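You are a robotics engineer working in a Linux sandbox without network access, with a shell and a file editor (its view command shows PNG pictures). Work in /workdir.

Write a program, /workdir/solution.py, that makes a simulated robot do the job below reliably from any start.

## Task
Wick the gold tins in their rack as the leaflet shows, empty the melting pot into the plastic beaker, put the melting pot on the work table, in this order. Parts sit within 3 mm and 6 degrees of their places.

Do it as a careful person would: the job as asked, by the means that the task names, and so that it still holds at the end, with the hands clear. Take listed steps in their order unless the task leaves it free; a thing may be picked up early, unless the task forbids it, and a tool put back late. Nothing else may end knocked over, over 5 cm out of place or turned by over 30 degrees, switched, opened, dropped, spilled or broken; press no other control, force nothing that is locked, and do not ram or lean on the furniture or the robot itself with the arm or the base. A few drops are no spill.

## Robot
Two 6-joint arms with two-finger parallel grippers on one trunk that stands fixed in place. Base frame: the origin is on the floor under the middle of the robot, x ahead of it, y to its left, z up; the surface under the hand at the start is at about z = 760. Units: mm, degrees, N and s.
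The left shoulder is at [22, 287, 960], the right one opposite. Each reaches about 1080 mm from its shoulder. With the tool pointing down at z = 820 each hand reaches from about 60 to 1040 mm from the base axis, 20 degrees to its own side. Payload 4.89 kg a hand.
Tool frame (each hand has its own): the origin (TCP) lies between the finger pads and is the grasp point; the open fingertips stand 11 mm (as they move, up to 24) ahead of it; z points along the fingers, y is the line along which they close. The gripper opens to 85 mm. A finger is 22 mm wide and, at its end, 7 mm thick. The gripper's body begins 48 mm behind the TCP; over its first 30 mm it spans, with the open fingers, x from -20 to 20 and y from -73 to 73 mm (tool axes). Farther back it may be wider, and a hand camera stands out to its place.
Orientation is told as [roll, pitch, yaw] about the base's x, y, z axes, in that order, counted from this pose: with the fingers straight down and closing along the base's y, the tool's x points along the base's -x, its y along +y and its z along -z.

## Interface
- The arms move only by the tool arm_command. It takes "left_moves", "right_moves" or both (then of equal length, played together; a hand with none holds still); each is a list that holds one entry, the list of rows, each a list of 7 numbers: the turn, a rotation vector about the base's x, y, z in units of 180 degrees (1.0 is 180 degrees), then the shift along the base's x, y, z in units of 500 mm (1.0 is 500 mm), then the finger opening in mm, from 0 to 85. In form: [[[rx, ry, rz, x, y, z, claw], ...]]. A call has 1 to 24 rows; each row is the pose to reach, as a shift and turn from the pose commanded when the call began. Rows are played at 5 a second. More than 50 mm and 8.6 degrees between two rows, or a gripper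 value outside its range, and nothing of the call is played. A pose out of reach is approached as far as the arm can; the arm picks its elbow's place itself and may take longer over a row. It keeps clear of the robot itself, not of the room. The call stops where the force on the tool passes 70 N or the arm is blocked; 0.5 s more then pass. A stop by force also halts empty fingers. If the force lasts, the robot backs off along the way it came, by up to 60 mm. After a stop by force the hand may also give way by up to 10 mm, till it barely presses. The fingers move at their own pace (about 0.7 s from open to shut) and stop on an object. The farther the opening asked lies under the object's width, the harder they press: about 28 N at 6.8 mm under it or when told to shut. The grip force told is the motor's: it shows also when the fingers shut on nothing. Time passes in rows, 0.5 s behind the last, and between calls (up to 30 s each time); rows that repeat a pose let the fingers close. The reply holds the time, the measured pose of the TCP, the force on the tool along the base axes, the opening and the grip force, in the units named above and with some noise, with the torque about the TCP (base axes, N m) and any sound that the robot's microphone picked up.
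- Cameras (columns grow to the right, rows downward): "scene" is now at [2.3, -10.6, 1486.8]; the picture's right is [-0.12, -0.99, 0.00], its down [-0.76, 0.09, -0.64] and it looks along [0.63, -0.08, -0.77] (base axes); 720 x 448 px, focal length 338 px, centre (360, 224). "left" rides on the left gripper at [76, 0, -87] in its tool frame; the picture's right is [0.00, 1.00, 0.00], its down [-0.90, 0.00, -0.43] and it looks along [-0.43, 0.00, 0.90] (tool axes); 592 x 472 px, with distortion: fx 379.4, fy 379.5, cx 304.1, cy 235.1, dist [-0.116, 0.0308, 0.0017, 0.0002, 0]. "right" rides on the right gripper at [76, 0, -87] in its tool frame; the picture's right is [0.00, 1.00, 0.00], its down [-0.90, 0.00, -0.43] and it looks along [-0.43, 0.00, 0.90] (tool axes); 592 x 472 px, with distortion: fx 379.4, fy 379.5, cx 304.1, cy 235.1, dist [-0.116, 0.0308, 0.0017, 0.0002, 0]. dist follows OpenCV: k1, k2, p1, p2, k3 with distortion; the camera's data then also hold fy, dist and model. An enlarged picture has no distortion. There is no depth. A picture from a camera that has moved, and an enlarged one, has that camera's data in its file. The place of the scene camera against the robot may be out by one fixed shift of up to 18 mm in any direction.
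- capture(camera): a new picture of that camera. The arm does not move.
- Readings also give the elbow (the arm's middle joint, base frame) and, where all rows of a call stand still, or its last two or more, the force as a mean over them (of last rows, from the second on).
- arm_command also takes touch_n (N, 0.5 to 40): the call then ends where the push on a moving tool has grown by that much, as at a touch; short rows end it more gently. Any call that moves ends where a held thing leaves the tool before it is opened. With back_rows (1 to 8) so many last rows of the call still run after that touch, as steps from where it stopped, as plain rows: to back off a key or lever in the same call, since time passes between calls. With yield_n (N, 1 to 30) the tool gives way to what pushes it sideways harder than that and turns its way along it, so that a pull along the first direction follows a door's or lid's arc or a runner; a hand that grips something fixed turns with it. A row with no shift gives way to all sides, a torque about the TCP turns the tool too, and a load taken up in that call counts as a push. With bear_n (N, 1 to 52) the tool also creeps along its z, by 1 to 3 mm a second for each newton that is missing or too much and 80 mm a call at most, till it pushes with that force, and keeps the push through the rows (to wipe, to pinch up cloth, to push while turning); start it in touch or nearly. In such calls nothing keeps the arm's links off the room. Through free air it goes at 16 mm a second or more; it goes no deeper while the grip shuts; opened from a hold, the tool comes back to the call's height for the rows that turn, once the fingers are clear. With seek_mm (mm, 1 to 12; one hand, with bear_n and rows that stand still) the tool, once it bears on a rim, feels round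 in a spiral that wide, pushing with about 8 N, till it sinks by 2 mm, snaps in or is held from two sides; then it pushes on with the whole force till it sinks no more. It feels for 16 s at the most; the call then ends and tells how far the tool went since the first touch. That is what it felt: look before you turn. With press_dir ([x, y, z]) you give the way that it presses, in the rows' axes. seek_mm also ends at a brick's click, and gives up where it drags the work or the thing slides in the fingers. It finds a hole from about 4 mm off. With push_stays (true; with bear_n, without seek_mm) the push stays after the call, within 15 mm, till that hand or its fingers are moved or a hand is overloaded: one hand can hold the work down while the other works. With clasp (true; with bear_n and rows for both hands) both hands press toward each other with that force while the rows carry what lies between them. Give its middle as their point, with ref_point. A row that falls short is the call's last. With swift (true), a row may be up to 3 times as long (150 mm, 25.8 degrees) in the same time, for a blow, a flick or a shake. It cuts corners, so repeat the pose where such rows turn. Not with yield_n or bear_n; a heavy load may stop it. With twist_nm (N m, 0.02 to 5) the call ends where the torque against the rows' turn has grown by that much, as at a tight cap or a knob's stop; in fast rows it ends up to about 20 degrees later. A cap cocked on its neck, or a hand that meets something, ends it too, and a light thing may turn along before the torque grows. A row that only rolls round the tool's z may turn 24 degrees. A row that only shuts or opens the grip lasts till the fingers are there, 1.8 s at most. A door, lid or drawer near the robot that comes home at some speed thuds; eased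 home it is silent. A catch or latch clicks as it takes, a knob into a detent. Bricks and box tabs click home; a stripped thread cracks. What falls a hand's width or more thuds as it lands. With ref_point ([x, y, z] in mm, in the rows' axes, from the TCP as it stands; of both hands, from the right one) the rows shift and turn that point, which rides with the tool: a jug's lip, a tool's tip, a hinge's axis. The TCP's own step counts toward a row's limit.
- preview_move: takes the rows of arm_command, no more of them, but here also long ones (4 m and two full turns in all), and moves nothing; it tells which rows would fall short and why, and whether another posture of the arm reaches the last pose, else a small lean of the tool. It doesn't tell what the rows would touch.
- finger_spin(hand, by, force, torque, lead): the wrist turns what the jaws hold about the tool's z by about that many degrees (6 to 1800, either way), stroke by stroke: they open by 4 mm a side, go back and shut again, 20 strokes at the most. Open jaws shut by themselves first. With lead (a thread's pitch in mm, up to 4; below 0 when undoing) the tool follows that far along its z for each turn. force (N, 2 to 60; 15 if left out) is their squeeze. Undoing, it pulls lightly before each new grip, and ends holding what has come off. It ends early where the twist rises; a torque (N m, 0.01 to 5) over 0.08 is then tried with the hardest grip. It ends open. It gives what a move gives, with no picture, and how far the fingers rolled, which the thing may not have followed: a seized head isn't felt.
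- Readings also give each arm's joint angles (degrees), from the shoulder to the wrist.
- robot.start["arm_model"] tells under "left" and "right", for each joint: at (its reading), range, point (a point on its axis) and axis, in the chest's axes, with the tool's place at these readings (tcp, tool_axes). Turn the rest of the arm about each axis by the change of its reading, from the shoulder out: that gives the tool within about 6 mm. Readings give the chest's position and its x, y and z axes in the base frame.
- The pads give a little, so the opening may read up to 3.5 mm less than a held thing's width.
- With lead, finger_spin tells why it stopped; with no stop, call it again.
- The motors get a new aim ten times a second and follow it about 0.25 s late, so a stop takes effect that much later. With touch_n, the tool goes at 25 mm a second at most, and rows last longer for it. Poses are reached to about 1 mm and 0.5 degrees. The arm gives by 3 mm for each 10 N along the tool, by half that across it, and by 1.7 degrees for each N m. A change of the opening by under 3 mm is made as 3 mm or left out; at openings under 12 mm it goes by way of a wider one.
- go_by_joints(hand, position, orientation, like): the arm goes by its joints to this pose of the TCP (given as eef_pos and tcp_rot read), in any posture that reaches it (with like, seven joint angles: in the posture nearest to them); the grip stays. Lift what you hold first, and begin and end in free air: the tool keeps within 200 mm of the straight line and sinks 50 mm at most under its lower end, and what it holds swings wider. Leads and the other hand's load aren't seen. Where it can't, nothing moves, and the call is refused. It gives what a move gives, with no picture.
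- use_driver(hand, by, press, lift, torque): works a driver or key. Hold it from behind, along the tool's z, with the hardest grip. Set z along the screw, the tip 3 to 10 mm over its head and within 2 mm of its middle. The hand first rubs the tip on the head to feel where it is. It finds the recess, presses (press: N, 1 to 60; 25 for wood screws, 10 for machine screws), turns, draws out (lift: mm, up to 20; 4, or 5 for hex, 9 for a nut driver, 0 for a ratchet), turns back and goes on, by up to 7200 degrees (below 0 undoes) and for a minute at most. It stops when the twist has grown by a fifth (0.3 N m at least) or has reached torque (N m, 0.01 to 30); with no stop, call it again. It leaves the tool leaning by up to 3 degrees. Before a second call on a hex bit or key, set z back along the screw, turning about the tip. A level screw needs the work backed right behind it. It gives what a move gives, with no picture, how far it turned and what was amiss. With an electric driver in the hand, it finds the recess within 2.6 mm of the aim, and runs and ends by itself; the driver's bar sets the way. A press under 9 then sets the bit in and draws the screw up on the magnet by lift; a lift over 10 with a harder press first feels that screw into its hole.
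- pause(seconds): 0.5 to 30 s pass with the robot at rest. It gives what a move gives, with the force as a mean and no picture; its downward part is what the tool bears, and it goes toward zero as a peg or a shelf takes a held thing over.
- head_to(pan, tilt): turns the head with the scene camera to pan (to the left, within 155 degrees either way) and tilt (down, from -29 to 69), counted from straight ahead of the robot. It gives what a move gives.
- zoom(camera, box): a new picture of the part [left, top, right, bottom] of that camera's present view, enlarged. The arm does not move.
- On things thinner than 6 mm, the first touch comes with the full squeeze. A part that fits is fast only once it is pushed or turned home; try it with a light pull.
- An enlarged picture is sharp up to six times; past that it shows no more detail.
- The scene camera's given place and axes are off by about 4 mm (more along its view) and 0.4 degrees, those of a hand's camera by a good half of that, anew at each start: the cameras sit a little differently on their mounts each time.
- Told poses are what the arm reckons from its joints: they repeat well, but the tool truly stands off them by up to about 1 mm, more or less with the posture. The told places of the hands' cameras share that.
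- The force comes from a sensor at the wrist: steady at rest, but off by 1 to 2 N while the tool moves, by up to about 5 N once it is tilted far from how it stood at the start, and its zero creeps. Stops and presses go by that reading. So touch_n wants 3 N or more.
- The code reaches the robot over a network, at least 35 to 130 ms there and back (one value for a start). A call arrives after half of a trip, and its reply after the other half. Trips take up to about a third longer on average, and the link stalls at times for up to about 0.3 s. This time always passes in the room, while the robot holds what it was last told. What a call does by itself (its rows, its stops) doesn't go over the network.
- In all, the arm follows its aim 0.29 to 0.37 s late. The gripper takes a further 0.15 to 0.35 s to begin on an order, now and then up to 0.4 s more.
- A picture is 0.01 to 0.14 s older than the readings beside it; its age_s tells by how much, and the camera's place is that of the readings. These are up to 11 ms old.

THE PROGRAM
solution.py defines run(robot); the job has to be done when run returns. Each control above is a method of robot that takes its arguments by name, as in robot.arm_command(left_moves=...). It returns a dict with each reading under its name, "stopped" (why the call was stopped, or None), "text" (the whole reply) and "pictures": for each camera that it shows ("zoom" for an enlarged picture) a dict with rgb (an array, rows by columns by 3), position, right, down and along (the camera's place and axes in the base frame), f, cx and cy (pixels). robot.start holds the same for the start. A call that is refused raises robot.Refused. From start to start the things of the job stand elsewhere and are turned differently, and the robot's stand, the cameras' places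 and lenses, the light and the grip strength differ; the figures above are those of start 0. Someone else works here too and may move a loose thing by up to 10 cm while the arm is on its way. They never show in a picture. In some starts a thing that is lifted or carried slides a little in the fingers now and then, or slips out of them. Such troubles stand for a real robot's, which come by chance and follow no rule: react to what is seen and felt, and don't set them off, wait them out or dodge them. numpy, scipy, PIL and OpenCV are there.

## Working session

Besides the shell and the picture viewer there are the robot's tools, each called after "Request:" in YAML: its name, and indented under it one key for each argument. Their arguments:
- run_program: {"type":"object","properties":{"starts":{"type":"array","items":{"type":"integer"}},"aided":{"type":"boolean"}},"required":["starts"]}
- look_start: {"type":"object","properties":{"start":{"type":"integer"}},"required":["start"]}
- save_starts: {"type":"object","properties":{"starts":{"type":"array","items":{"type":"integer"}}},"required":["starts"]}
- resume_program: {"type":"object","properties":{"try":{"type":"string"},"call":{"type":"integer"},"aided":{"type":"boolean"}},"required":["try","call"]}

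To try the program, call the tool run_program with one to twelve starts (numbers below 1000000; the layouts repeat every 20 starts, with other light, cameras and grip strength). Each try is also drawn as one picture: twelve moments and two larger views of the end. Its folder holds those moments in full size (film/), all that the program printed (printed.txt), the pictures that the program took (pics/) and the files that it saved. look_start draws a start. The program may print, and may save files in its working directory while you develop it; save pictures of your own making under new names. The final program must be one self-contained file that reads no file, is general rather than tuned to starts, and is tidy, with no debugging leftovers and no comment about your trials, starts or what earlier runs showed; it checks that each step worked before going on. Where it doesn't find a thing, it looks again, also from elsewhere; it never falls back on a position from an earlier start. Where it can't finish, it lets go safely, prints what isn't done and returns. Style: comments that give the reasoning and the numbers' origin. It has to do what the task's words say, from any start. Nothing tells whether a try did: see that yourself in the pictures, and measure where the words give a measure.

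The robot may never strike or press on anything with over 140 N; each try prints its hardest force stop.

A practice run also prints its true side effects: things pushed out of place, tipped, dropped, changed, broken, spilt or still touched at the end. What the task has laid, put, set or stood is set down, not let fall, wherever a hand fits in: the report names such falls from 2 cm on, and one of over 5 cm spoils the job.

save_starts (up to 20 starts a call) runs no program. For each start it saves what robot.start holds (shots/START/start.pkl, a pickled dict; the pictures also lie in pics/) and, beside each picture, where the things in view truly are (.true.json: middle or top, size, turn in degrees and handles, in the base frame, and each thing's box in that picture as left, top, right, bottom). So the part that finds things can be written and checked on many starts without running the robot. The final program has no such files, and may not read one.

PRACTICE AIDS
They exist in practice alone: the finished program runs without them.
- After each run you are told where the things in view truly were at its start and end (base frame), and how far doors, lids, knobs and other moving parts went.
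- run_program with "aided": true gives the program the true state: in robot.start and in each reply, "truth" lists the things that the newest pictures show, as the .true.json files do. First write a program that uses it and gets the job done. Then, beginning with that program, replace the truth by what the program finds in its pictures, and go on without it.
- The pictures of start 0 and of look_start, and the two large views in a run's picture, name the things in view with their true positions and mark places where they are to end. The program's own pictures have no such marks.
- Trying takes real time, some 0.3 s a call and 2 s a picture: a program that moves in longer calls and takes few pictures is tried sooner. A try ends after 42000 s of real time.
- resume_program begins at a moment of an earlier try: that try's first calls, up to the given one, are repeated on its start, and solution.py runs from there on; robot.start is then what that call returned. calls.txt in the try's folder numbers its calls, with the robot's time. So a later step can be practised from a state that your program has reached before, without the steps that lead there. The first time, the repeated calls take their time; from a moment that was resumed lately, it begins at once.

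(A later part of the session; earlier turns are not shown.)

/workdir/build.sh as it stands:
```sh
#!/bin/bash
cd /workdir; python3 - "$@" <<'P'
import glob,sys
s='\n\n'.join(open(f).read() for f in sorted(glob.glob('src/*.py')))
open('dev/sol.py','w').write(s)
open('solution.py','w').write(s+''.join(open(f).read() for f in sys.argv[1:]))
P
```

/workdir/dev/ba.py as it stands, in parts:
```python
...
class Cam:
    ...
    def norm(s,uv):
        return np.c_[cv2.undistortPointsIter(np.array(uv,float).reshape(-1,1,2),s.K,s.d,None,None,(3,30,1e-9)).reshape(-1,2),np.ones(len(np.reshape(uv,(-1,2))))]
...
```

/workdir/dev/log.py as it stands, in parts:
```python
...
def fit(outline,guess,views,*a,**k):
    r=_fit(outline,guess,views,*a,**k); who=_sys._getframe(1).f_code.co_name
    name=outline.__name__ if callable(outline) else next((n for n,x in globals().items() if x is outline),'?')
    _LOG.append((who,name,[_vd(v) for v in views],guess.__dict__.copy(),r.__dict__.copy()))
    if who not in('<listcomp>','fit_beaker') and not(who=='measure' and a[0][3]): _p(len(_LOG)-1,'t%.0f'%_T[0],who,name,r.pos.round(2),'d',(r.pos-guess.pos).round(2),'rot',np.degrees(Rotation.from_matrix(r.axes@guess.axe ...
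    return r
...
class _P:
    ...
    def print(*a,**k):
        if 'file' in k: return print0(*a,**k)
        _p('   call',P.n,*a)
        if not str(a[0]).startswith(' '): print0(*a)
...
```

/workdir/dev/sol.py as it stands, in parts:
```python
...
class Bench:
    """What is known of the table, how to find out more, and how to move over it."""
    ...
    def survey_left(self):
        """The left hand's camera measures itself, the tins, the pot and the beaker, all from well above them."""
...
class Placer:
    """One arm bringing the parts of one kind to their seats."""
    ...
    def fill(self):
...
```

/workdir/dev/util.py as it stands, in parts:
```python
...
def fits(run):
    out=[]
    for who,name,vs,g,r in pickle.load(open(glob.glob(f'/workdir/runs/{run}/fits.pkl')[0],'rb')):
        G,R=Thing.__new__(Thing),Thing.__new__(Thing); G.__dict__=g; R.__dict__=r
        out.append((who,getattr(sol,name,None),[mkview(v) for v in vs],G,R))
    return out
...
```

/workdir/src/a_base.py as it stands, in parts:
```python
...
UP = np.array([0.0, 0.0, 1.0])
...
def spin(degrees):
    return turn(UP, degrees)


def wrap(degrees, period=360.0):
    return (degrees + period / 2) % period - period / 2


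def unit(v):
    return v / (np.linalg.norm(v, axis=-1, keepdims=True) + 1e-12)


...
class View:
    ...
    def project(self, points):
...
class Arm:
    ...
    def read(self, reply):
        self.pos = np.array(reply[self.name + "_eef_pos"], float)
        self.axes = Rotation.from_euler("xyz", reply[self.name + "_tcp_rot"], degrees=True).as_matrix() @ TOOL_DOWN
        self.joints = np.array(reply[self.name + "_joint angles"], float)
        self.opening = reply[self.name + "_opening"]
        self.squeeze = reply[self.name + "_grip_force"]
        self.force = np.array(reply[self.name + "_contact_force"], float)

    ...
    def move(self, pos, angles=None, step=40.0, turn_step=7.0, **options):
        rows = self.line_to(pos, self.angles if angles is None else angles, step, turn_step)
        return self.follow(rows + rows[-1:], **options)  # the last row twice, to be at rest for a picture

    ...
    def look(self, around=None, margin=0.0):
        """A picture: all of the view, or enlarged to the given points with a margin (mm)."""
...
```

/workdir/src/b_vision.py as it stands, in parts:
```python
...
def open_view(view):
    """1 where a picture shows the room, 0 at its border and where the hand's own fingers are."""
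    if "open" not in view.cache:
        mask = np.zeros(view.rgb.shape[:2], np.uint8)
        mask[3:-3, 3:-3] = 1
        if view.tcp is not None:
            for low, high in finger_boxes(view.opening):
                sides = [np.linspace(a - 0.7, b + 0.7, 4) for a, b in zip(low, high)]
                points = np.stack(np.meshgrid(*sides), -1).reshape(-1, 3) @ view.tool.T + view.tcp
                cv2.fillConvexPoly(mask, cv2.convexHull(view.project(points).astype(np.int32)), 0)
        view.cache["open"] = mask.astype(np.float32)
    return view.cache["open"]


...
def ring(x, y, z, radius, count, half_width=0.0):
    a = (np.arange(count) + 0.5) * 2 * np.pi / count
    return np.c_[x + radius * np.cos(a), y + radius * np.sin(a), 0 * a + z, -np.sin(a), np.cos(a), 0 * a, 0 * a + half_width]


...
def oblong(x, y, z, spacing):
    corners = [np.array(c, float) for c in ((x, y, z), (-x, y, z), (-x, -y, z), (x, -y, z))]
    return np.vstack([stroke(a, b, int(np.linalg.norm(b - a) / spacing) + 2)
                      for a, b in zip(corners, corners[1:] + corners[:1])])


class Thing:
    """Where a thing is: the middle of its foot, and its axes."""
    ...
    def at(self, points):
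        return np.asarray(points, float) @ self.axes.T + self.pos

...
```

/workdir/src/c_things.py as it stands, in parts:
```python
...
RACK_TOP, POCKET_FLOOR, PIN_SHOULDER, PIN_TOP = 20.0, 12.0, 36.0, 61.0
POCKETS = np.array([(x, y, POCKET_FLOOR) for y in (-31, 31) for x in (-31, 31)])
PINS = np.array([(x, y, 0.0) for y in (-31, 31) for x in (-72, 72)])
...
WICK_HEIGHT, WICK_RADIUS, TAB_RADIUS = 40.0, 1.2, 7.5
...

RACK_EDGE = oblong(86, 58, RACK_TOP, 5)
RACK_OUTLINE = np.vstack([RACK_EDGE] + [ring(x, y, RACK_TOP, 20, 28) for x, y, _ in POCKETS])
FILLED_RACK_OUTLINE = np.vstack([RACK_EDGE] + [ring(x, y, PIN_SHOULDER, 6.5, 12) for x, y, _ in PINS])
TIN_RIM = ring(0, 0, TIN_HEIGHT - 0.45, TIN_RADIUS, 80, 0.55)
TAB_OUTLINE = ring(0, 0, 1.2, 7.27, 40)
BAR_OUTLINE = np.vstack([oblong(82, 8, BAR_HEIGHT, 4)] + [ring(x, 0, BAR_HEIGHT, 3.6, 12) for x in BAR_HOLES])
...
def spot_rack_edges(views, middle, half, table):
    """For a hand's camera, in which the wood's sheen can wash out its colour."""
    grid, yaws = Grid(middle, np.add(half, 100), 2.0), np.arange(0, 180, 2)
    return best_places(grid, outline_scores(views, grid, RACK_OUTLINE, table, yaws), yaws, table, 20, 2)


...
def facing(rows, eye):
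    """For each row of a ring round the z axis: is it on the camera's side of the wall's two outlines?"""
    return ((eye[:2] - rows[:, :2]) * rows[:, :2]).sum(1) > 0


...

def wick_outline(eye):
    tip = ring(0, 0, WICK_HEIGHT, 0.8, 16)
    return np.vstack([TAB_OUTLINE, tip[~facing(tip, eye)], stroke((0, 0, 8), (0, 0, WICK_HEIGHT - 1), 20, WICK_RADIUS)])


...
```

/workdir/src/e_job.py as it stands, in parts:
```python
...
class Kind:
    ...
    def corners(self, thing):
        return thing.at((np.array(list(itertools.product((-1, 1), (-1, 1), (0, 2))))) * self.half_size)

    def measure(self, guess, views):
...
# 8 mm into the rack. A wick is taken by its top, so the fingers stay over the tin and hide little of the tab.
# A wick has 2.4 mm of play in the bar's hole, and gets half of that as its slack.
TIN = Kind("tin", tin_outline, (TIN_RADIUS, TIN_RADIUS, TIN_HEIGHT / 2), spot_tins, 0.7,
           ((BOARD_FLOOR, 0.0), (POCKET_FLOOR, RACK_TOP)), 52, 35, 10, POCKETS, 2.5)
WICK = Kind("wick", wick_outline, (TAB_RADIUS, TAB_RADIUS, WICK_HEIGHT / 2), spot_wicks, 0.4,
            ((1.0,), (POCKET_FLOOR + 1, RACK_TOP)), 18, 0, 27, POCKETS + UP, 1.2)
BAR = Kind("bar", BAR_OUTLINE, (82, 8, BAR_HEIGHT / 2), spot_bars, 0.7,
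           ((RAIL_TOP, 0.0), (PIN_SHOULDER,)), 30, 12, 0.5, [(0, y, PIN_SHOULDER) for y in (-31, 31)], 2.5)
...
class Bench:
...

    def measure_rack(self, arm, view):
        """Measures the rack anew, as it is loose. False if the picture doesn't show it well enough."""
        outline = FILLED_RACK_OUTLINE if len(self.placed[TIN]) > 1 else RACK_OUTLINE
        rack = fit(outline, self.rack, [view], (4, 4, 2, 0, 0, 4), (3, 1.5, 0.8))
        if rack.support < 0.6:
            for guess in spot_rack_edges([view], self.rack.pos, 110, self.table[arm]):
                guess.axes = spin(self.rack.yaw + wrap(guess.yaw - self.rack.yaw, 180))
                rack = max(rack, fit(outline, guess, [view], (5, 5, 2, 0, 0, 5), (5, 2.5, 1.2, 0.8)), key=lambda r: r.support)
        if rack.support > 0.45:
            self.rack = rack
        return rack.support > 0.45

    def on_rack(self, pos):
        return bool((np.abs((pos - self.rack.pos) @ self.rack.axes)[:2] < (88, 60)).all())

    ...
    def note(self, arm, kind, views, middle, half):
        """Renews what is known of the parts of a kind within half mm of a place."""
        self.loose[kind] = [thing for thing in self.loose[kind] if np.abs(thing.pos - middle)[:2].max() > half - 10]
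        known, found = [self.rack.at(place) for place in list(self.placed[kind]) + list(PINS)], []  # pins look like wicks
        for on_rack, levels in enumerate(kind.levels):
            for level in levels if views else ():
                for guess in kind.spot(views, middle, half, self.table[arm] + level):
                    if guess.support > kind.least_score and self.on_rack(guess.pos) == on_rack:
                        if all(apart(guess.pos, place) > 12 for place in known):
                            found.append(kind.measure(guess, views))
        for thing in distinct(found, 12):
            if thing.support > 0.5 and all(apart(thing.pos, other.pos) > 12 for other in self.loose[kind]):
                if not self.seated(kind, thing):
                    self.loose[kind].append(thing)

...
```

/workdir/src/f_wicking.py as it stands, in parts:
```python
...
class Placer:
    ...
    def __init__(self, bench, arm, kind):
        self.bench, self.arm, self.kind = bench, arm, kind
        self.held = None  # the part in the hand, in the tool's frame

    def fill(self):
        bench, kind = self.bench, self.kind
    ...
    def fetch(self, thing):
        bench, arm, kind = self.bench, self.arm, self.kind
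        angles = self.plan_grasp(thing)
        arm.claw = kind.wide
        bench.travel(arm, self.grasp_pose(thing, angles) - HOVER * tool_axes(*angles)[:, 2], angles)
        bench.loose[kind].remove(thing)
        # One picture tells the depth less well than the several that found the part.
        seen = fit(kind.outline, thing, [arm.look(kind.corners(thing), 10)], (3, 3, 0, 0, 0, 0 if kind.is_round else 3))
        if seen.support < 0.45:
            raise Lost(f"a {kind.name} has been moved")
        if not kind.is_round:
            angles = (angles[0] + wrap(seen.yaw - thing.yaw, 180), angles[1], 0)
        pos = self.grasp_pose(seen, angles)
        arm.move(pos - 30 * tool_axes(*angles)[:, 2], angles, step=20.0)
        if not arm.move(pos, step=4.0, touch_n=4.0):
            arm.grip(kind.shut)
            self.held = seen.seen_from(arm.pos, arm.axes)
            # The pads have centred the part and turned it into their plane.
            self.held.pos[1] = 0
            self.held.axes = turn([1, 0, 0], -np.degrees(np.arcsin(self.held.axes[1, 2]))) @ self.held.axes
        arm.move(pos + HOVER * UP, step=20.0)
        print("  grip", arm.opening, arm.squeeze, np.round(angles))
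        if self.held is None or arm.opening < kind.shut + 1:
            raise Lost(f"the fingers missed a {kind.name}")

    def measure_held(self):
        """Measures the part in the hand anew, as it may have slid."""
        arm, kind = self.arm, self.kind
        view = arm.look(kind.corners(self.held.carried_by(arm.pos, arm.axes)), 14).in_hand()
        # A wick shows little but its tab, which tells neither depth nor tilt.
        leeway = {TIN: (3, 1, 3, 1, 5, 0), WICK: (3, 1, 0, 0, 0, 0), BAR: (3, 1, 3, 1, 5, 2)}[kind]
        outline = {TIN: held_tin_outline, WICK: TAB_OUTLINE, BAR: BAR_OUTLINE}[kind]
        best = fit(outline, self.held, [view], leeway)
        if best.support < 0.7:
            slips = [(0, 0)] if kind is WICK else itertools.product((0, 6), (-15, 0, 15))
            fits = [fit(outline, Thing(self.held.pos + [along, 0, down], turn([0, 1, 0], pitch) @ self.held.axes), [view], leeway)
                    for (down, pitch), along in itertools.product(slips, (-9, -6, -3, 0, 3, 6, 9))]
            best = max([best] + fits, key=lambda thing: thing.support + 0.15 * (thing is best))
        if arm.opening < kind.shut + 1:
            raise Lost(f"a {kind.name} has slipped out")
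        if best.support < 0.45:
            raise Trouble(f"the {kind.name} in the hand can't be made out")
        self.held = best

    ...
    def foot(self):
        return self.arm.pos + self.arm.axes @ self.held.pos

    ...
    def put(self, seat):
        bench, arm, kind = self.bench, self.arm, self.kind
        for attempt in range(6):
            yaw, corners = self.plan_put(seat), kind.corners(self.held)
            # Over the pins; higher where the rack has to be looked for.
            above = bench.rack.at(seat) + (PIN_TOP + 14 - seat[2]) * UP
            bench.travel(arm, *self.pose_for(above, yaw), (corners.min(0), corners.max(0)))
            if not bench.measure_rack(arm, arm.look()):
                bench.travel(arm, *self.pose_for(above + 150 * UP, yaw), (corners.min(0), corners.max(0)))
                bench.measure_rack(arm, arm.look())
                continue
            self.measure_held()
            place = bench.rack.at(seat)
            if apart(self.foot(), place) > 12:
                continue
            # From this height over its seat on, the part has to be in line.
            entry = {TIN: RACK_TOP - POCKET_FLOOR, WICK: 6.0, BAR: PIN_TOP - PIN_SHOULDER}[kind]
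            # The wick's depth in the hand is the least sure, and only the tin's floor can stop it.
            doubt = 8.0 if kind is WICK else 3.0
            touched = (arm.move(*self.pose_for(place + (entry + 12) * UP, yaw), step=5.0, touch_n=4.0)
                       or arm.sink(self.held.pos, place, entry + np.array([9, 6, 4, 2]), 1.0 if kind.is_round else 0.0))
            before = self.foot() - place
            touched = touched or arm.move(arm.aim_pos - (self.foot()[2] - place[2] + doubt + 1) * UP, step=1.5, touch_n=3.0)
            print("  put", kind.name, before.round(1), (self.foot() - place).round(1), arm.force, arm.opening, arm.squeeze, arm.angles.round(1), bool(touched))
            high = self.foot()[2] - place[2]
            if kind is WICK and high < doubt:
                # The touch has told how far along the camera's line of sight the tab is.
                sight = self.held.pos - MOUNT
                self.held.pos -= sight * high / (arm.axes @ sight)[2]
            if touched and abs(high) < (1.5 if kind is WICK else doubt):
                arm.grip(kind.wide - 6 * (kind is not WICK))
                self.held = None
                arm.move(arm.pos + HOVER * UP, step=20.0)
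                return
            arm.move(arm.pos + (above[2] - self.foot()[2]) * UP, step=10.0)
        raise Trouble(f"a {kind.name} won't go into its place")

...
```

View /workdir/pics/m.png

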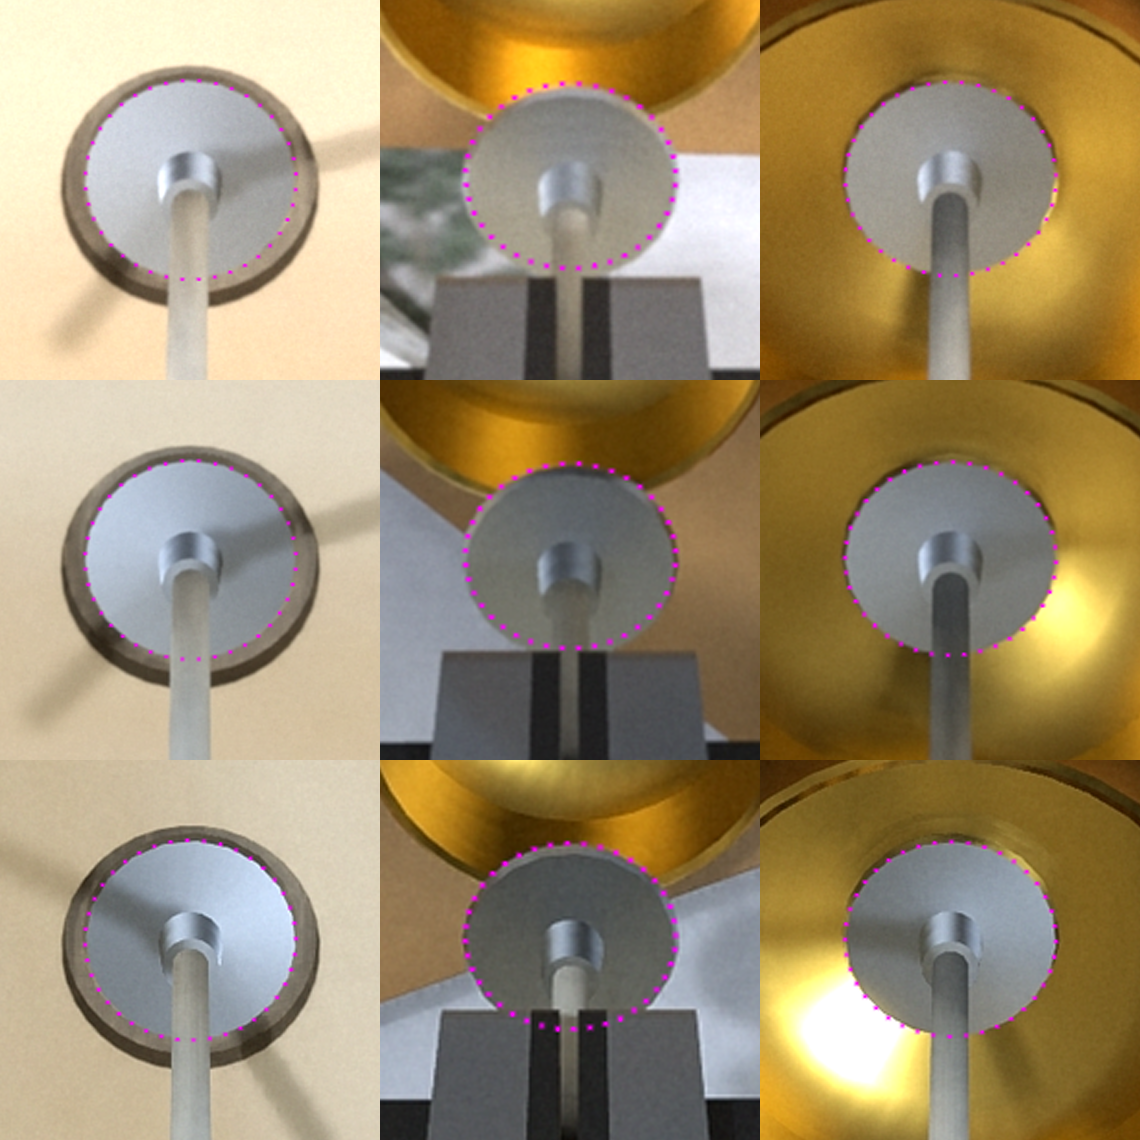

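```bash
cd /workdir; cat > dev/ed.py <<'P'
def sub(f,a,b,n=1):
    p='/workdir/src/'+f; s=open(p).read(); assert s.count(a)>=1,(f,a); assert n==0 or s.count(a)==n,(s.count(a),a); open(p,'w').write(s.replace(a,b))
def between(f,a,b,new):
    p='/workdir/src/'+f; s=open(p).read(); i=s.index(a); j=s.index(b,i) if b else len(s); open(p,'w').write(s[:i]+new+s[j:])
P
cd dev; python3 - <<'P'
from ed import *
sub('b_vision.py','''                points = np.stack(np.meshgrid(*sides), -1).reshape(-1, 3) @ view.tool.T + view.tcp
                cv2.fillConvexPoly(mask, cv2.convexHull(view.project(points).astype(np.int32)), 0)
        view.cache["open"] = mask.astype(np.float32)
    return view.cache["open"]
''','''                blank(mask, view, np.stack(np.meshgrid(*sides), -1).reshape(-1, 3) @ view.tool.T + view.tcp)
        view.cache["open"] = mask
    return view.cache["open"]


def blank(mask, view, points):
    """Takes what a body with these corners hides out of a picture's mask."""
    cv2.fillConvexPoly(mask, cv2.convexHull(view.project(points).astype(np.int32)), 0)
''')
sub('b_vision.py','np.zeros(view.rgb.shape[:2], np.uint8)','np.zeros(view.rgb.shape[:2], np.float32)')
between('c_things.py','RACK_EDGE =','TIN_RIM =','''RACK_EDGE = oblong(86, 58, RACK_TOP, 5)
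RACK_OUTLINE = np.vstack([RACK_EDGE] + [ring(x, y, RACK_TOP, 20, 28) for x, y, _ in POCKETS])
SHOULDERS = np.vstack([ring(x, y, PIN_SHOULDER, 6.5, 16) for x, y, _ in PINS])
''')
sub('c_things.py','''def wick_outline(eye):''','''def held_tab_outline(eye):
    """In the air, what stands out of the tab's near side is its lower edge."""
    rows = ring(0, 0, 1.2, TAB_RADIUS - 0.1, 40)
    rows[facing(rows, eye), 2] = 0
    return rows


def wick_outline(eye):''')
between('e_job.py','    def measure_rack(','    def on_rack(','''    def measure_rack(self, arm, load=None):
        """Measures the rack anew, as it is loose. False if the picture doesn't show it well enough."""
        view = arm.look()
        for kind in (TIN, BAR):
            for thing in self.placed[kind].values():
                blank(open_view(view), view, self.rack.at(kind.corners(thing)))
        if load is not None:
            blank(open_view(view), view, arm.pos + load @ arm.axes.T)
        outline = np.vstack([RACK_EDGE, SHOULDERS] + [ring(*seat[:2], RACK_TOP, 20, 28) for seat in TIN.seats if seat not in self.placed[TIN]])

        def best_near(guess):  # several starts, as the rack's lower edge runs close beside its upper one
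            starts = [Thing(guess.pos + [x, y, 0], guess.axes) for x, y in ((0, 0), (2.5, 0), (-2.5, 0), (0, 2.5), (0, -2.5))]
            return max((fit(outline, start, [view], (4, 4, 1, 0, 0, 4)) for start in starts), key=lambda rack: rack.support)

        rack = best_near(self.rack)
        if rack.support < 0.8:
            for guess in spot_rack_edges([view], self.rack.pos, 110, self.table[arm]):
                guess.axes = spin(self.rack.yaw + wrap(guess.yaw - self.rack.yaw, 180))
                rack = max(rack, best_near(guess), key=lambda rack: rack.support)
        print("  rack", rack.pos.round(2), round(rack.yaw, 1), round(rack.support, 2))
        if rack.support > 0.7:
            self.rack = rack
        return rack.support > 0.7

''')
sub('e_job.py','''        return thing.at((np.array(list(itertools.product((-1, 1), (-1, 1), (0, 2))))) * self.half_size)
''','''        """Points that a part lies within."""
        around = ring(0, 0, 0, 1.05, 12)[:, :2] if self.is_round else itertools.product((-1, 1), (-1, 1))
        return thing.at(np.array([(x, y, z) for x, y in around for z in (0, 2)]) * self.half_size)
''')
sub('e_job.py','''# A wick has 2.4 mm of play in the bar's hole, and gets half of that as its slack.''','''# A wick has 2.4 mm of play in the bar's hole, of which the bar's own error may take 0.9.''')
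sub('e_job.py','POCKETS + UP, 1.2)','POCKETS + UP, 1.5)')
sub('e_job.py','thing.support > 0.5 and all','thing.support > 0.6 and all')
sub('f_wicking.py','WICK: TAB_OUTLINE, BAR: BAR_OUTLINE}','WICK: held_tab_outline, BAR: BAR_OUTLINE}')
sub('f_wicking.py','''        self.held = None  # the part in the hand, in the tool's frame
''','''        self.held = None  # the part in the hand, in the tool's frame
        self.allowance = np.zeros(3)  # how far beside its measured seat to aim, in the tool's frame
''')
sub('f_wicking.py','''            if not bench.measure_rack(arm, arm.look()):''','''            if not bench.measure_rack(arm, corners):''')
sub('f_wicking.py','''                bench.measure_rack(arm, arm.look())
                continue
            self.measure_held()
            place = bench.rack.at(seat)
''','''                bench.measure_rack(arm, corners)
                continue
            axis = self.held.axes[:, 2]
            self.measure_held()
            if caught:
                # The edge that caught was pushed up, so the tin's top now leans to where there is room.
                tipped = (self.held.axes[:, 2] - axis) * [1, 1, 0]
                print("  tipped", np.degrees(tipped).round(1))
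                if np.linalg.norm(tipped) > np.radians(1.5):
                    self.allowance += 0.6 * unit(tipped)
                caught = False
            place = bench.rack.at(seat) + arm.axes @ self.allowance * [1, 1, 0]
''')
sub('f_wicking.py','''        bench, arm, kind = self.bench, self.arm, self.kind
        for attempt in range(6):''','''        bench, arm, kind = self.bench, self.arm, self.kind
        caught = False
        for attempt in range(6):''')
sub('f_wicking.py','''            arm.move(arm.pos + (above[2] - self.foot()[2]) * UP, step=10.0)
''','''            caught = kind is TIN and high > doubt
            arm.move(arm.pos + (above[2] - self.foot()[2]) * UP, step=10.0)
''')
sub('f_wicking.py','bench.measure_rack(arm, arm.look())','bench.measure_rack(arm)')
sub('f_wicking.py','''print("  put", kind.name, before.round(1), (self.foot() - place).round(1),''','''print("  put", kind.name, "allow", self.allowance.round(2), "tool", ((before + place - bench.rack.at(seat)) * [1, 1, 0] @ arm.axes).round(2)[:2], ((self.foot() - bench.rack.at(seat)) * [1, 1, 0] @ arm.axes).round(2)[:2], "high", (self.foot() - place)[2].round(1),''')
P
sed -i "s/if who not in('<listcomp>','fit_beaker')/if who not in('<listcomp>','<genexpr>','fit_beaker')/" log.py
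cd ..; ./build.sh dev/log.py; cd dev; python3 - <<'P'
from util import *
D=[]
for s in (1,3,5,6,7):
    for who,o,vs,g,t in fits(f'022_start{s}'):
        if who=='measure_held' and o is TAB_OUTLINE:
            r=fit(held_tab_outline,g,vs,(3,1,0,0,0,0)); D.append(np.r_[(t.pos-g.pos)[:2],t.support,(r.pos-g.pos)[:2],r.support])
D=np.array(D); print(D.mean(0),D.std(0),D.min(0))
P
```

```text
[ 0.51 -0.02  0.9  -0.07 -0.02  0.89] [0.19 0.18 0.07 0.25 0.17 0.08] [ 0.06 -0.31  0.75 -0.83 -0.28  0.7 ]
```

```bash
cd /workdir; cat > dev/exp4.py <<'P'


_fetch=Placer.fetch
def _f2(s,thing):
    k=len(s.bench.placed[TIN]); s.allowance=np.array([(-1.0,0,0),(0.2,0,0),(-.4,.7,0),(-.4,-.7,0)][k],float)
    return _fetch(s,thing)
Placer.fetch=_f2
def run(robot):
    bench = Bench(robot)
    bench.survey_left()
    Placer(bench, bench.left, TIN).fill()
P
./build.sh dev/exp4.py dev/log.py
```

```text
(no output)
```

Request:
run_program:
  starts: [4,7,8,9,10,11,12,13]
  aided: true

```text
start 4: the program ran to its end; ended at 234 s after 111 calls; force stops 0; side effects: none; picture: runs/023_start4/film.png
truly, at the start (base frame, mm): wicking rack middle [606.0, -53.0, 790.0], turned 13.0 degrees; gold tealight tin middle [596.0, 174.0, 773.0], turned -98.0 degrees; gold tealight tin middle [590.0, 117.0, 773.0], turned 67.0 degrees; gold tealight tin middle [525.0, 184.0, 773.0], turned -98.0 degrees; gold tealight tin middle [507.0, 123.0, 773.0], turned 129.0 degrees; tabbed wick middle [457.0, -176.0, 780.0], turned -158.0 degrees; tabbed wick middle [459.0, -235.0, 780.0], turned -1.0 degrees; tabbed wick middle [644.0, -156.0, 780.0], turned 9.0 degrees; tabbed wick middle [456.0, -290.0, 780.0], turned -114.0 degrees; wick bar middle [555.0, -235.0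, 779.0], turned -90.0 degrees; wick bar middle [605.0, -235.0, 779.0], turned -90.0 degrees; melting pot middle [876.0, 326.0, 864.0], turned -106.0 degrees; plastic beaker middle [733.0, 152.0, 805.0], turned 167.0 degrees; work table top [865.0, -322.0, 760.0], turned -90.0 degrees; power strip switch middle [706.0, 454.0, 790.0], turned to 12.0 degrees (shut -12.0, open 12.0); tin board middle [556.0, 143.0, 764.0], turned -98.0 degrees
truly, at the end (base frame, mm): wicking rack middle [606.0, -53.0, 790.0], turned 13.0 degrees; gold tealight tin middle [568.0, -29.0, 781.0], turned -172.0 degrees; gold tealight tin middle [583.0, -89.0, 781.0], turned 66.0 degrees; gold tealight tin middle [629.0, -16.0, 781.0], turned -99.0 degrees; gold tealight tin middle [643.0, -76.0, 781.0], turned 128.0 degrees; tabbed wick middle [457.0, -176.0, 780.0], turned -158.0 degrees; tabbed wick middle [459.0, -235.0, 780.0], turned -1.0 degrees; tabbed wick middle [644.0, -156.0, 780.0], turned 9.0 degrees; tabbed wick middle [456.0, -290.0, 780.0], turned -114.0 degrees; wick bar middle [555.0, -235.0, 779.0], turned -90.0 degrees; wick bar middle [605.0, -235.0, 779.0], turned -90.0 degrees; melting pot middle [876.0, 326.0, 864.0], turned -106.0 degrees; plastic beaker middle [733.0, 152.0, 805.0], turned 167.0 degrees; work table top [865.0, -322.0, 760.0], turned -90.0 degrees; paper tissue middle [774.0, -2.0, 765.0], its own corners [[788.0, 46.0, 762.0], [784.0, 47.0, 762.0], [784.0, 46.0, 763.0], [788.0, 45.0, 764.0]], 28% lying open; paper tissue middle [773.0, 13.0, 762.0], its own corners [[795.0, 58.0, 760.0], [791.0, 59.0, 761.0], [790.0, 59.0, 761.0], [794.0, 57.0, 762.0]], 29% lying open
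truly, parts that move: power strip switch turns from -12 (shut) to 12 (open) degrees: 12 at the start, 12 to 12 on the way, 12 at the end

start 7: the program ran to its end; ended at 300 s after 156 calls; force stops 0; side effects: none; picture: runs/023_start7/film.png
truly, at the start (base frame, mm): wicking rack middle [577.0, 39.0, 790.0], turned -86.0 degrees; gold tealight tin middle [511.0, 260.0, 773.0], turned -90.0 degrees; gold tealight tin middle [511.0, 188.0, 773.0], turned -90.0 degrees; gold tealight tin middle [439.0, 261.0, 773.0], turned -90.0 degrees; gold tealight tin middle [428.0, 202.0, 773.0], turned 88.0 degrees; tabbed wick middle [445.0, -119.0, 784.0], turned -90.0 degrees; tabbed wick middle [588.0, -158.0, 780.0], turned 18.0 degrees; tabbed wick middle [445.0, -207.0, 784.0], turned -90.0 degrees; tabbed wick middle [460.0, -83.0, 780.0], turned 103.0 degrees; wick bar middle [505.0, -185.0, 779.0], turned -90.0 degrees; wick bar middle [555.0, -185.0, 779.0], turned -90.0 degrees; melting pot middle [819.0, 370.0, 864.0], turned -110.0 degrees; plastic beaker middle [742.0, 174.0, 816.0], turned 115.0 degrees; work table top [815.0, -272.0, 760.0], turned -90.0 degrees; tin board middle [475.0, 225.0, 764.0], turned -90.0 degrees; wick board middle [500.0, -185.0, 767.0], turned -90.0 degrees
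truly, at the end (base frame, mm): wicking rack middle [577.0, 39.0, 790.0], turned -86.0 degrees; gold tealight tin middle [606.0, 71.0, 781.0], turned -90.0 degrees; gold tealight tin middle [610.0, 10.0, 781.0], turned -116.0 degrees; gold tealight tin middle [544.0, 68.0, 781.0], turned -90.0 degrees; gold tealight tin middle [548.0, 6.0, 781.0], turned 164.0 degrees; tabbed wick middle [445.0, -119.0, 784.0], turned -90.0 degrees; tabbed wick middle [588.0, -158.0, 780.0], turned 18.0 degrees; tabbed wick middle [445.0, -207.0, 784.0], turned -90.0 degrees; tabbed wick middle [460.0, -83.0, 780.0], turned 103.0 degrees; wick bar middle [505.0, -185.0, 779.0], turned -90.0 degrees; wick bar middle [555.0, -185.0, 779.0], turned -90.0 degrees; melting pot middle [819.0, 370.0, 864.0], turned -110.0 degrees; plastic beaker middle [742.0, 174.0, 816.0], turned 115.0 degrees; work table top [815.0, -272.0, 760.0], turned -90.0 degrees; paper tissue middle [724.0, 48.0, 765.0], its own corners [[738.0, 96.0, 762.0], [734.0, 97.0, 762.0], [734.0, 96.0, 763.0], [738.0, 95.0, 764.0]], 28% lying open; paper tissue middle [723.0, 63.0, 762.0], its own corners [[745.0, 108.0, 760.0], [741.0, 109.0, 761.0], [740.0, 109.0, 761.0], [744.0, 107.0, 762.0]], 29% lying open
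truly, parts that move: power strip switch turns from -12 (shut) to 12 (open) degrees: 12 at the start, 12 to 12 on the way, 12 at the end; heat dial turns from 0 (shut) to 180 (open) degrees: 0 at the start, 0 to 0 on the way, 0 at the end

start 8: the program ran to its end; ended at 224 s after 111 calls; force stops 0; side effects: none; picture: runs/023_start8/film.png
truly, at the start (base frame, mm): wicking rack middle [469.0, -72.0, 790.0], turned -73.0 degrees; gold tealight tin middle [454.0, 167.0, 773.0], turned -86.0 degrees; gold tealight tin middle [459.0, 96.0, 773.0], turned -86.0 degrees; gold tealight tin middle [382.0, 162.0, 773.0], turned -86.0 degrees; gold tealight tin middle [387.0, 90.0, 773.0], turned -86.0 degrees; tabbed wick middle [493.0, -258.0, 780.0], turned -48.0 degrees; tabbed wick middle [345.0, -263.0, 784.0], turned -90.0 degrees; tabbed wick middle [366.0, -383.0, 780.0], turned -165.0 degrees; tabbed wick middle [312.0, -363.0, 780.0], turned 20.0 degrees; wick bar middle [405.0, -285.0, 779.0], turned -90.0 degrees; wick bar middle [455.0, -285.0, 779.0], turned -90.0 degrees; melting pot middle [731.0, 275.0, 864.0], turned -104.0 degrees; plastic beaker middle [688.0, 100.0, 816.0], turned -118.0 degrees; work table top [715.0, -373.0, 760.0], turned -90.0 degrees; tin board middle [421.0, 129.0, 764.0], turned -86.0 degrees; wick board middle [400.0, -285.0, 767.0], turned -90.0 degrees
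truly, at the end (base frame, mm): wicking rack middle [469.0, -72.0, 790.0], turned -73.0 degrees; gold tealight tin middle [431.0, -51.0, 781.0], turned -86.0 degrees; gold tealight tin middle [449.0, -110.0, 781.0], turned -41.0 degrees; gold tealight tin middle [489.0, -34.0, 781.0], turned -86.0 degrees; gold tealight tin middle [507.0, -92.0, 781.0], turned 168.0 degrees; tabbed wick middle [493.0, -258.0, 780.0], turned -48.0 degrees; tabbed wick middle [345.0, -263.0, 784.0], turned -90.0 degrees; tabbed wick middle [366.0, -383.0, 780.0], turned -165.0 degrees; tabbed wick middle [312.0, -363.0, 780.0], turned 20.0 degrees; wick bar middle [405.0, -285.0, 779.0], turned -90.0 degrees; wick bar middle [455.0, -285.0, 779.0], turned -90.0 degrees; melting pot middle [731.0, 275.0, 864.0], turned -104.0 degrees; plastic beaker middle [688.0, 100.0, 816.0], turned -118.0 degrees; work table top [715.0, -373.0, 760.0], turned -90.0 degrees; paper tissue middle [623.0, -37.0, 762.0], its own corners [[645.0, 8.0, 760.0], [641.0, 9.0, 761.0], [640.0, 9.0, 761.0], [644.0, 7.0, 762.0]], 29% lying open; paper tissue middle [624.0, -52.0, 765.0], its own corners [[638.0, -4.0, 762.0], [634.0, -4.0, 762.0], [634.0, -4.0, 763.0], [638.0, -5.0, 764.0]], 28% lying open
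truly, parts that move: power strip switch turns from -12 (shut) to 12 (open) degrees: 12 at the start, 12 to 12 on the way, 12 at the end; heat dial turns from 0 (shut) to 180 (open) degrees: 0 at the start, 0 to 0 on the way, 0 at the end

start 9: the program ran to its end; ended at 260 s after 127 calls; force stops 0; side effects: none; picture: runs/023_start9/film.png
truly, at the start (base frame, mm): wicking rack middle [601.0, -120.0, 790.0], turned -95.0 degrees; gold tealight tin middle [537.0, 119.0, 773.0], turned -93.0 degrees; gold tealight tin middle [533.0, 47.0, 773.0], turned -93.0 degrees; gold tealight tin middle [465.0, 123.0, 773.0], turned -93.0 degrees; gold tealight tin middle [461.0, 51.0, 773.0], turned -93.0 degrees; tabbed wick middle [591.0, -337.0, 780.0], turned -126.0 degrees; tabbed wick middle [445.0, -313.0, 784.0], turned -90.0 degrees; tabbed wick middle [406.0, -337.0, 780.0], turned 84.0 degrees; tabbed wick middle [410.0, -418.0, 780.0], turned 27.0 degrees; wick bar middle [505.0, -335.0, 779.0], turned -90.0 degrees; wick bar middle [555.0, -335.0, 779.0], turned -90.0 degrees; melting pot middle [839.0, 220.0, 864.0], turned -101.0 degrees; plastic beaker middle [635.0, 44.0, 805.0], turned -78.0 degrees; work table top [815.0, -422.0, 760.0], turned -90.0 degrees; tin board middle [499.0, 85.0, 764.0], turned -93.0 degrees; power strip switch middle [659.0, 333.0, 790.0], turned to 12.0 degrees (shut -12.0, open 12.0)
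truly, at the end (base frame, mm): wicking rack middle [601.0, -120.0, 790.0], turned -95.0 degrees; gold tealight tin middle [634.0, -91.0, 781.0], turned -48.0 degrees; gold tealight tin middle [629.0, -153.0, 781.0], turned -79.0 degrees; gold tealight tin middle [573.0, -86.0, 781.0], turned -90.0 degrees; gold tealight tin middle [567.0, -148.0, 781.0], turned -93.0 degrees; tabbed wick middle [591.0, -337.0, 780.0], turned -126.0 degrees; tabbed wick middle [445.0, -313.0, 784.0], turned -90.0 degrees; tabbed wick middle [406.0, -337.0, 780.0], turned 84.0 degrees; tabbed wick middle [410.0, -418.0, 780.0], turned 27.0 degrees; wick bar middle [505.0, -335.0, 779.0], turned -90.0 degrees; wick bar middle [555.0, -335.0, 779.0], turned -90.0 degrees; melting pot middle [839.0, 220.0, 864.0], turned -101.0 degrees; plastic beaker middle [635.0, 44.0, 805.0], turned -78.0 degrees; work table top [815.0, -422.0, 760.0], turned -90.0 degrees; paper tissue middle [724.0, -102.0, 765.0], its own corners [[738.0, -54.0, 762.0], [734.0, -53.0, 762.0], [734.0, -54.0, 763.0], [738.0, -55.0, 764.0]], 28% lying open; paper tissue middle [723.0, -87.0, 762.0], its own corners [[745.0, -42.0, 760.0], [741.0, -41.0, 761.0], [740.0, -41.0, 761.0], [744.0, -43.0, 762.0]], 29% lying open
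truly, parts that move: power strip switch turns from -12 (shut) to 12 (open) degrees: 12 at the start, 12 to 12 on the way, 12 at the end

start 10: the program ran to its end; ended at 203 s after 101 calls; force stops 0; side effects: none; picture: runs/023_start10/film.png
truly, at the start (base frame, mm): wicking rack middle [541.0, 11.0, 790.0], turned -6.0 degrees; gold tealight tin middle [557.0, 264.0, 773.0], turned -91.0 degrees; gold tealight tin middle [556.0, 192.0, 773.0], turned -91.0 degrees; gold tealight tin middle [486.0, 265.0, 773.0], turned -91.0 degrees; gold tealight tin middle [502.0, 177.0, 773.0], turned -177.0 degrees; tabbed wick middle [408.0, -113.0, 780.0], turned -42.0 degrees; tabbed wick middle [419.0, -233.0, 780.0], turned -135.0 degrees; tabbed wick middle [476.0, -200.0, 784.0], turned -87.0 degrees; tabbed wick middle [407.0, -288.0, 780.0], turned -35.0 degrees; wick bar middle [535.0, -175.0, 779.0], turned -87.0 degrees; wick bar middle [585.0, -172.0, 779.0], turned -87.0 degrees; melting pot middle [820.0, 378.0, 864.0], turned -107.0 degrees; plastic beaker middle [673.0, 162.0, 816.0], turned 164.0 degrees; work table top [815.0, -273.0, 760.0], turned -90.0 degrees; wick board middle [530.0, -175.0, 767.0], turned -87.0 degrees
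truly, at the end (base frame, mm): wicking rack middle [541.0, 11.0, 790.0], turned -6.0 degrees; gold tealight tin middle [576.0, 38.0, 781.0], turned -166.0 degrees; gold tealight tin middle [506.0, -17.0, 781.0], turned -90.0 degrees; gold tealight tin middle [513.0, 44.0, 781.0], turned -90.0 degrees; gold tealight tin middle [569.0, -24.0, 781.0], turned -177.0 degrees; tabbed wick middle [408.0, -113.0, 780.0], turned -42.0 degrees; tabbed wick middle [419.0, -233.0, 780.0], turned -135.0 degrees; tabbed wick middle [476.0, -200.0, 784.0], turned -87.0 degrees; tabbed wick middle [407.0, -288.0, 780.0], turned -35.0 degrees; wick bar middle [535.0, -175.0, 779.0], turned -87.0 degrees; wick bar middle [585.0, -172.0, 779.0], turned -87.0 degrees; melting pot middle [820.0, 378.0, 864.0], turned -107.0 degrees; plastic beaker middle [673.0, 162.0, 816.0], turned 164.0 degrees; work table top [815.0, -273.0, 760.0], turned -90.0 degrees; tin board middle [521.0, 229.0, 764.0], turned -91.0 degrees; paper tissue middle [724.0, 48.0, 765.0], its own corners [[738.0, 96.0, 762.0], [734.0, 96.0, 762.0], [734.0, 96.0, 763.0], [738.0, 95.0, 764.0]], 28% lying open
truly, parts that move: power strip switch turns from -12 (shut) to 12 (open) degrees: 12 at the start, 12 to 12 on the way, 12 at the end

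start 11: the program ran to its end; ended at 220 s after 111 calls; force stops 0; side effects: none; picture: runs/023_start11/film.png
truly, at the start (base frame, mm): wicking rack middle [535.0, -16.0, 790.0], turned 165.0 degrees; gold tealight tin middle [535.0, 240.0, 773.0], turned -180.0 degrees; gold tealight tin middle [537.0, 162.0, 773.0], turned -123.0 degrees; gold tealight tin middle [427.0, 213.0, 773.0], turned 131.0 degrees; gold tealight tin middle [453.0, 132.0, 773.0], turned 7.0 degrees; tabbed wick middle [460.0, -160.0, 784.0], turned -84.0 degrees; tabbed wick middle [465.0, -204.0, 784.0], turned -84.0 degrees; tabbed wick middle [469.0, -248.0, 784.0], turned -84.0 degrees; tabbed wick middle [411.0, -259.0, 780.0], turned -14.0 degrees; wick bar middle [527.0, -219.0, 779.0], turned -84.0 degrees; wick bar middle [576.0, -214.0, 779.0], turned -84.0 degrees; melting pot middle [832.0, 324.0, 864.0], turned -109.0 degrees; plastic beaker middle [698.0, 150.0, 805.0], turned -37.0 degrees; work table top [815.0, -323.0, 760.0], turned -90.0 degrees; wick board middle [522.0, -220.0, 767.0], turned -84.0 degrees
truly, at the end (base frame, mm): wicking rack middle [535.0, -16.0, 790.0], turned 165.0 degrees; gold tealight tin middle [513.0, 21.0, 781.0], turned -173.0 degrees; gold tealight tin middle [497.0, -38.0, 781.0], turned -121.0 degrees; gold tealight tin middle [573.0, 5.0, 781.0], turned 146.0 degrees; gold tealight tin middle [558.0, -54.0, 781.0], turned -8.0 degrees; tabbed wick middle [460.0, -160.0, 784.0], turned -84.0 degrees; tabbed wick middle [465.0, -204.0, 784.0], turned -84.0 degrees; tabbed wick middle [469.0, -248.0, 784.0], turned -84.0 degrees; tabbed wick middle [411.0, -259.0, 780.0], turned -14.0 degrees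; wick bar middle [527.0, -219.0, 779.0], turned -84.0 degrees; wick bar middle [576.0, -214.0, 779.0], turned -84.0 degrees; melting pot middle [832.0, 324.0, 864.0], turned -109.0 degrees; plastic beaker middle [698.0, 150.0, 805.0], turned -37.0 degrees; work table top [815.0, -323.0, 760.0], turned -90.0 degrees; tin board middle [484.0, 183.0, 764.0], turned -90.0 degrees; paper tissue middle [723.0, 13.0, 762.0], its own corners [[745.0, 58.0, 760.0], [741.0, 59.0, 761.0], [740.0, 59.0, 761.0], [744.0, 57.0, 762.0]], 29% lying open
truly, parts that move: power strip switch turns from -12 (shut) to 12 (open) degrees: 12 at the start, 12 to 12 on the way, 12 at the end

start 12: the program ran to its end; ended at 239 s after 121 calls; force stops 0; side effects: none; picture: runs/023_start12/film.png
truly, at the start (base frame, mm): wicking rack middle [421.0, -15.0, 790.0], turned -171.0 degrees; gold tealight tin middle [424.0, 224.0, 773.0], turned -78.0 degrees; gold tealight tin middle [440.0, 154.0, 773.0], turned -78.0 degrees; gold tealight tin middle [354.0, 208.0, 773.0], turned -78.0 degrees; gold tealight tin middle [369.0, 138.0, 773.0], turned -78.0 degrees; tabbed wick middle [262.0, -193.0, 780.0], turned 148.0 degrees; tabbed wick middle [295.0, -213.0, 784.0], turned -90.0 degrees; tabbed wick middle [258.0, -295.0, 780.0], turned 92.0 degrees; tabbed wick middle [438.0, -172.0, 780.0], turned -8.0 degrees; wick bar middle [355.0, -235.0, 779.0], turned -90.0 degrees; wick bar middle [405.0, -235.0, 779.0], turned -90.0 degrees; melting pot middle [684.0, 320.0, 864.0], turned -105.0 degrees; plastic beaker middle [585.0, 121.0, 810.0], turned 88.0 degrees; work table top [665.0, -323.0, 760.0], turned -90.0 degrees; fringed coaster middle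 [618.0, -234.0, 762.0], turned -90.0 degrees
truly, at the end (base frame, mm): wicking rack middle [421.0, -15.0, 790.0], turned -171.0 degrees; gold tealight tin middle [385.0, 10.0, 781.0], turned -76.0 degrees; gold tealight tin middle [395.0, -51.0, 781.0], turned -76.0 degrees; gold tealight tin middle [446.0, 21.0, 781.0], turned -135.0 degrees; gold tealight tin middle [457.0, -41.0, 781.0], turned -77.0 degrees; tabbed wick middle [262.0, -193.0, 780.0], turned 148.0 degrees; tabbed wick middle [295.0, -213.0, 784.0], turned -90.0 degrees; tabbed wick middle [258.0, -295.0, 780.0], turned 92.0 degrees; tabbed wick middle [438.0, -172.0, 780.0], turned -8.0 degrees; wick bar middle [355.0, -235.0, 779.0], turned -90.0 degrees; wick bar middle [405.0, -235.0, 779.0], turned -90.0 degrees; melting pot middle [684.0, 320.0, 864.0], turned -105.0 degrees; plastic beaker middle [585.0, 121.0, 810.0], turned 88.0 degrees; work table top [665.0, -323.0, 760.0], turned -90.0 degrees; tin board middle [397.0, 181.0, 764.0], turned -78.0 degrees; paper tissue middle [573.0, 13.0, 762.0], its own corners [[595.0, 58.0, 760.0], [591.0, 59.0, 761.0], [590.0, 59.0, 761.0], [594.0, 57.0, 762.0]], 29% lying open
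truly, parts that move: power strip switch turns from -12 (shut) to 12 (open) degrees: 12 at the start, 12 to 12 on the way, 12 at the end

start 13: the program ran to its end; ended at 356 s after 187 calls; force stops 0; side effects: wk tin3 is still touched; picture: runs/023_start13/film.png
truly, at the start (base frame, mm): wicking rack middle [530.0, -109.0, 790.0], turned -101.0 degrees; gold tealight tin middle [512.0, 129.0, 773.0], turned -88.0 degrees; gold tealight tin middle [514.0, 57.0, 773.0], turned -88.0 degrees; gold tealight tin middle [440.0, 127.0, 773.0], turned -88.0 degrees; gold tealight tin middle [448.0, 36.0, 773.0], turned 90.0 degrees; tabbed wick middle [432.0, -248.0, 784.0], turned -89.0 degrees; tabbed wick middle [592.0, -250.0, 780.0], turned -139.0 degrees; tabbed wick middle [433.0, -336.0, 784.0], turned -89.0 degrees; tabbed wick middle [594.0, -396.0, 780.0], turned 102.0 degrees; wick bar middle [492.0, -314.0, 779.0], turned -89.0 degrees; wick bar middle [542.0, -313.0, 779.0], turned -89.0 degrees; melting pot middle [824.0, 224.0, 864.0], turned -108.0 degrees; plastic beaker middle [691.0, 26.0, 805.0], turned 139.0 degrees; work table top [815.0, -422.0, 760.0], turned -90.0 degrees; wick board middle [487.0, -314.0, 767.0], turned -89.0 degrees; tin board middle [477.0, 92.0, 764.0], turned -88.0 degrees
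truly, at the end (base frame, mm): wicking rack middle [530.0, -109.0, 790.0], turned -101.0 degrees; gold tealight tin middle [566.0, -84.0, 781.0], turned -65.0 degrees; gold tealight tin middle [556.0, -145.0, 781.0], turned -73.0 degrees; gold tealight tin middle [507.0, -72.0, 845.0], turned -28.0 degrees; gold tealight tin middle [495.0, -133.0, 781.0], turned 165.0 degrees; tabbed wick middle [432.0, -248.0, 784.0], turned -89.0 degrees; tabbed wick middle [592.0, -250.0, 780.0], turned -139.0 degrees; tabbed wick middle [433.0, -336.0, 784.0], turned -89.0 degrees; tabbed wick middle [594.0, -396.0, 780.0], turned 102.0 degrees; wick bar middle [492.0, -314.0, 779.0], turned -89.0 degrees; wick bar middle [542.0, -313.0, 779.0], turned -89.0 degrees; plastic beaker middle [691.0, 26.0, 805.0], turned 139.0 degrees; work table top [815.0, -422.0, 760.0], turned -90.0 degrees; tin board middle [477.0, 92.0, 764.0], turned -88.0 degrees; paper tissue middle [723.0, -87.0, 762.0], its own corners [[745.0, -42.0, 760.0], [741.0, -41.0, 761.0], [740.0, -41.0, 761.0], [744.0, -43.0, 762.0]], 29% lying open; paper tissue middle [724.0, -102.0, 765.0], its own corners [[738.0, -54.0, 762.0], [734.0, -53.0, 762.0], [734.0, -54.0, 763.0], [738.0, -55.0, 764.0]], 28% lying open
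truly, parts that move: power strip switch turns from -12 (shut) to 12 (open) degrees: 12 at the start, 12 to 12 on the way, 12 at the end; heat dial turns from 0 (shut) to 180 (open) degrees: 0 at the start, 0 to 0 on the way, 0 at the end
Trouble(f"a {kind.name} won't go into its place")
<run_path>.Trouble: a tin won't go into its place
```

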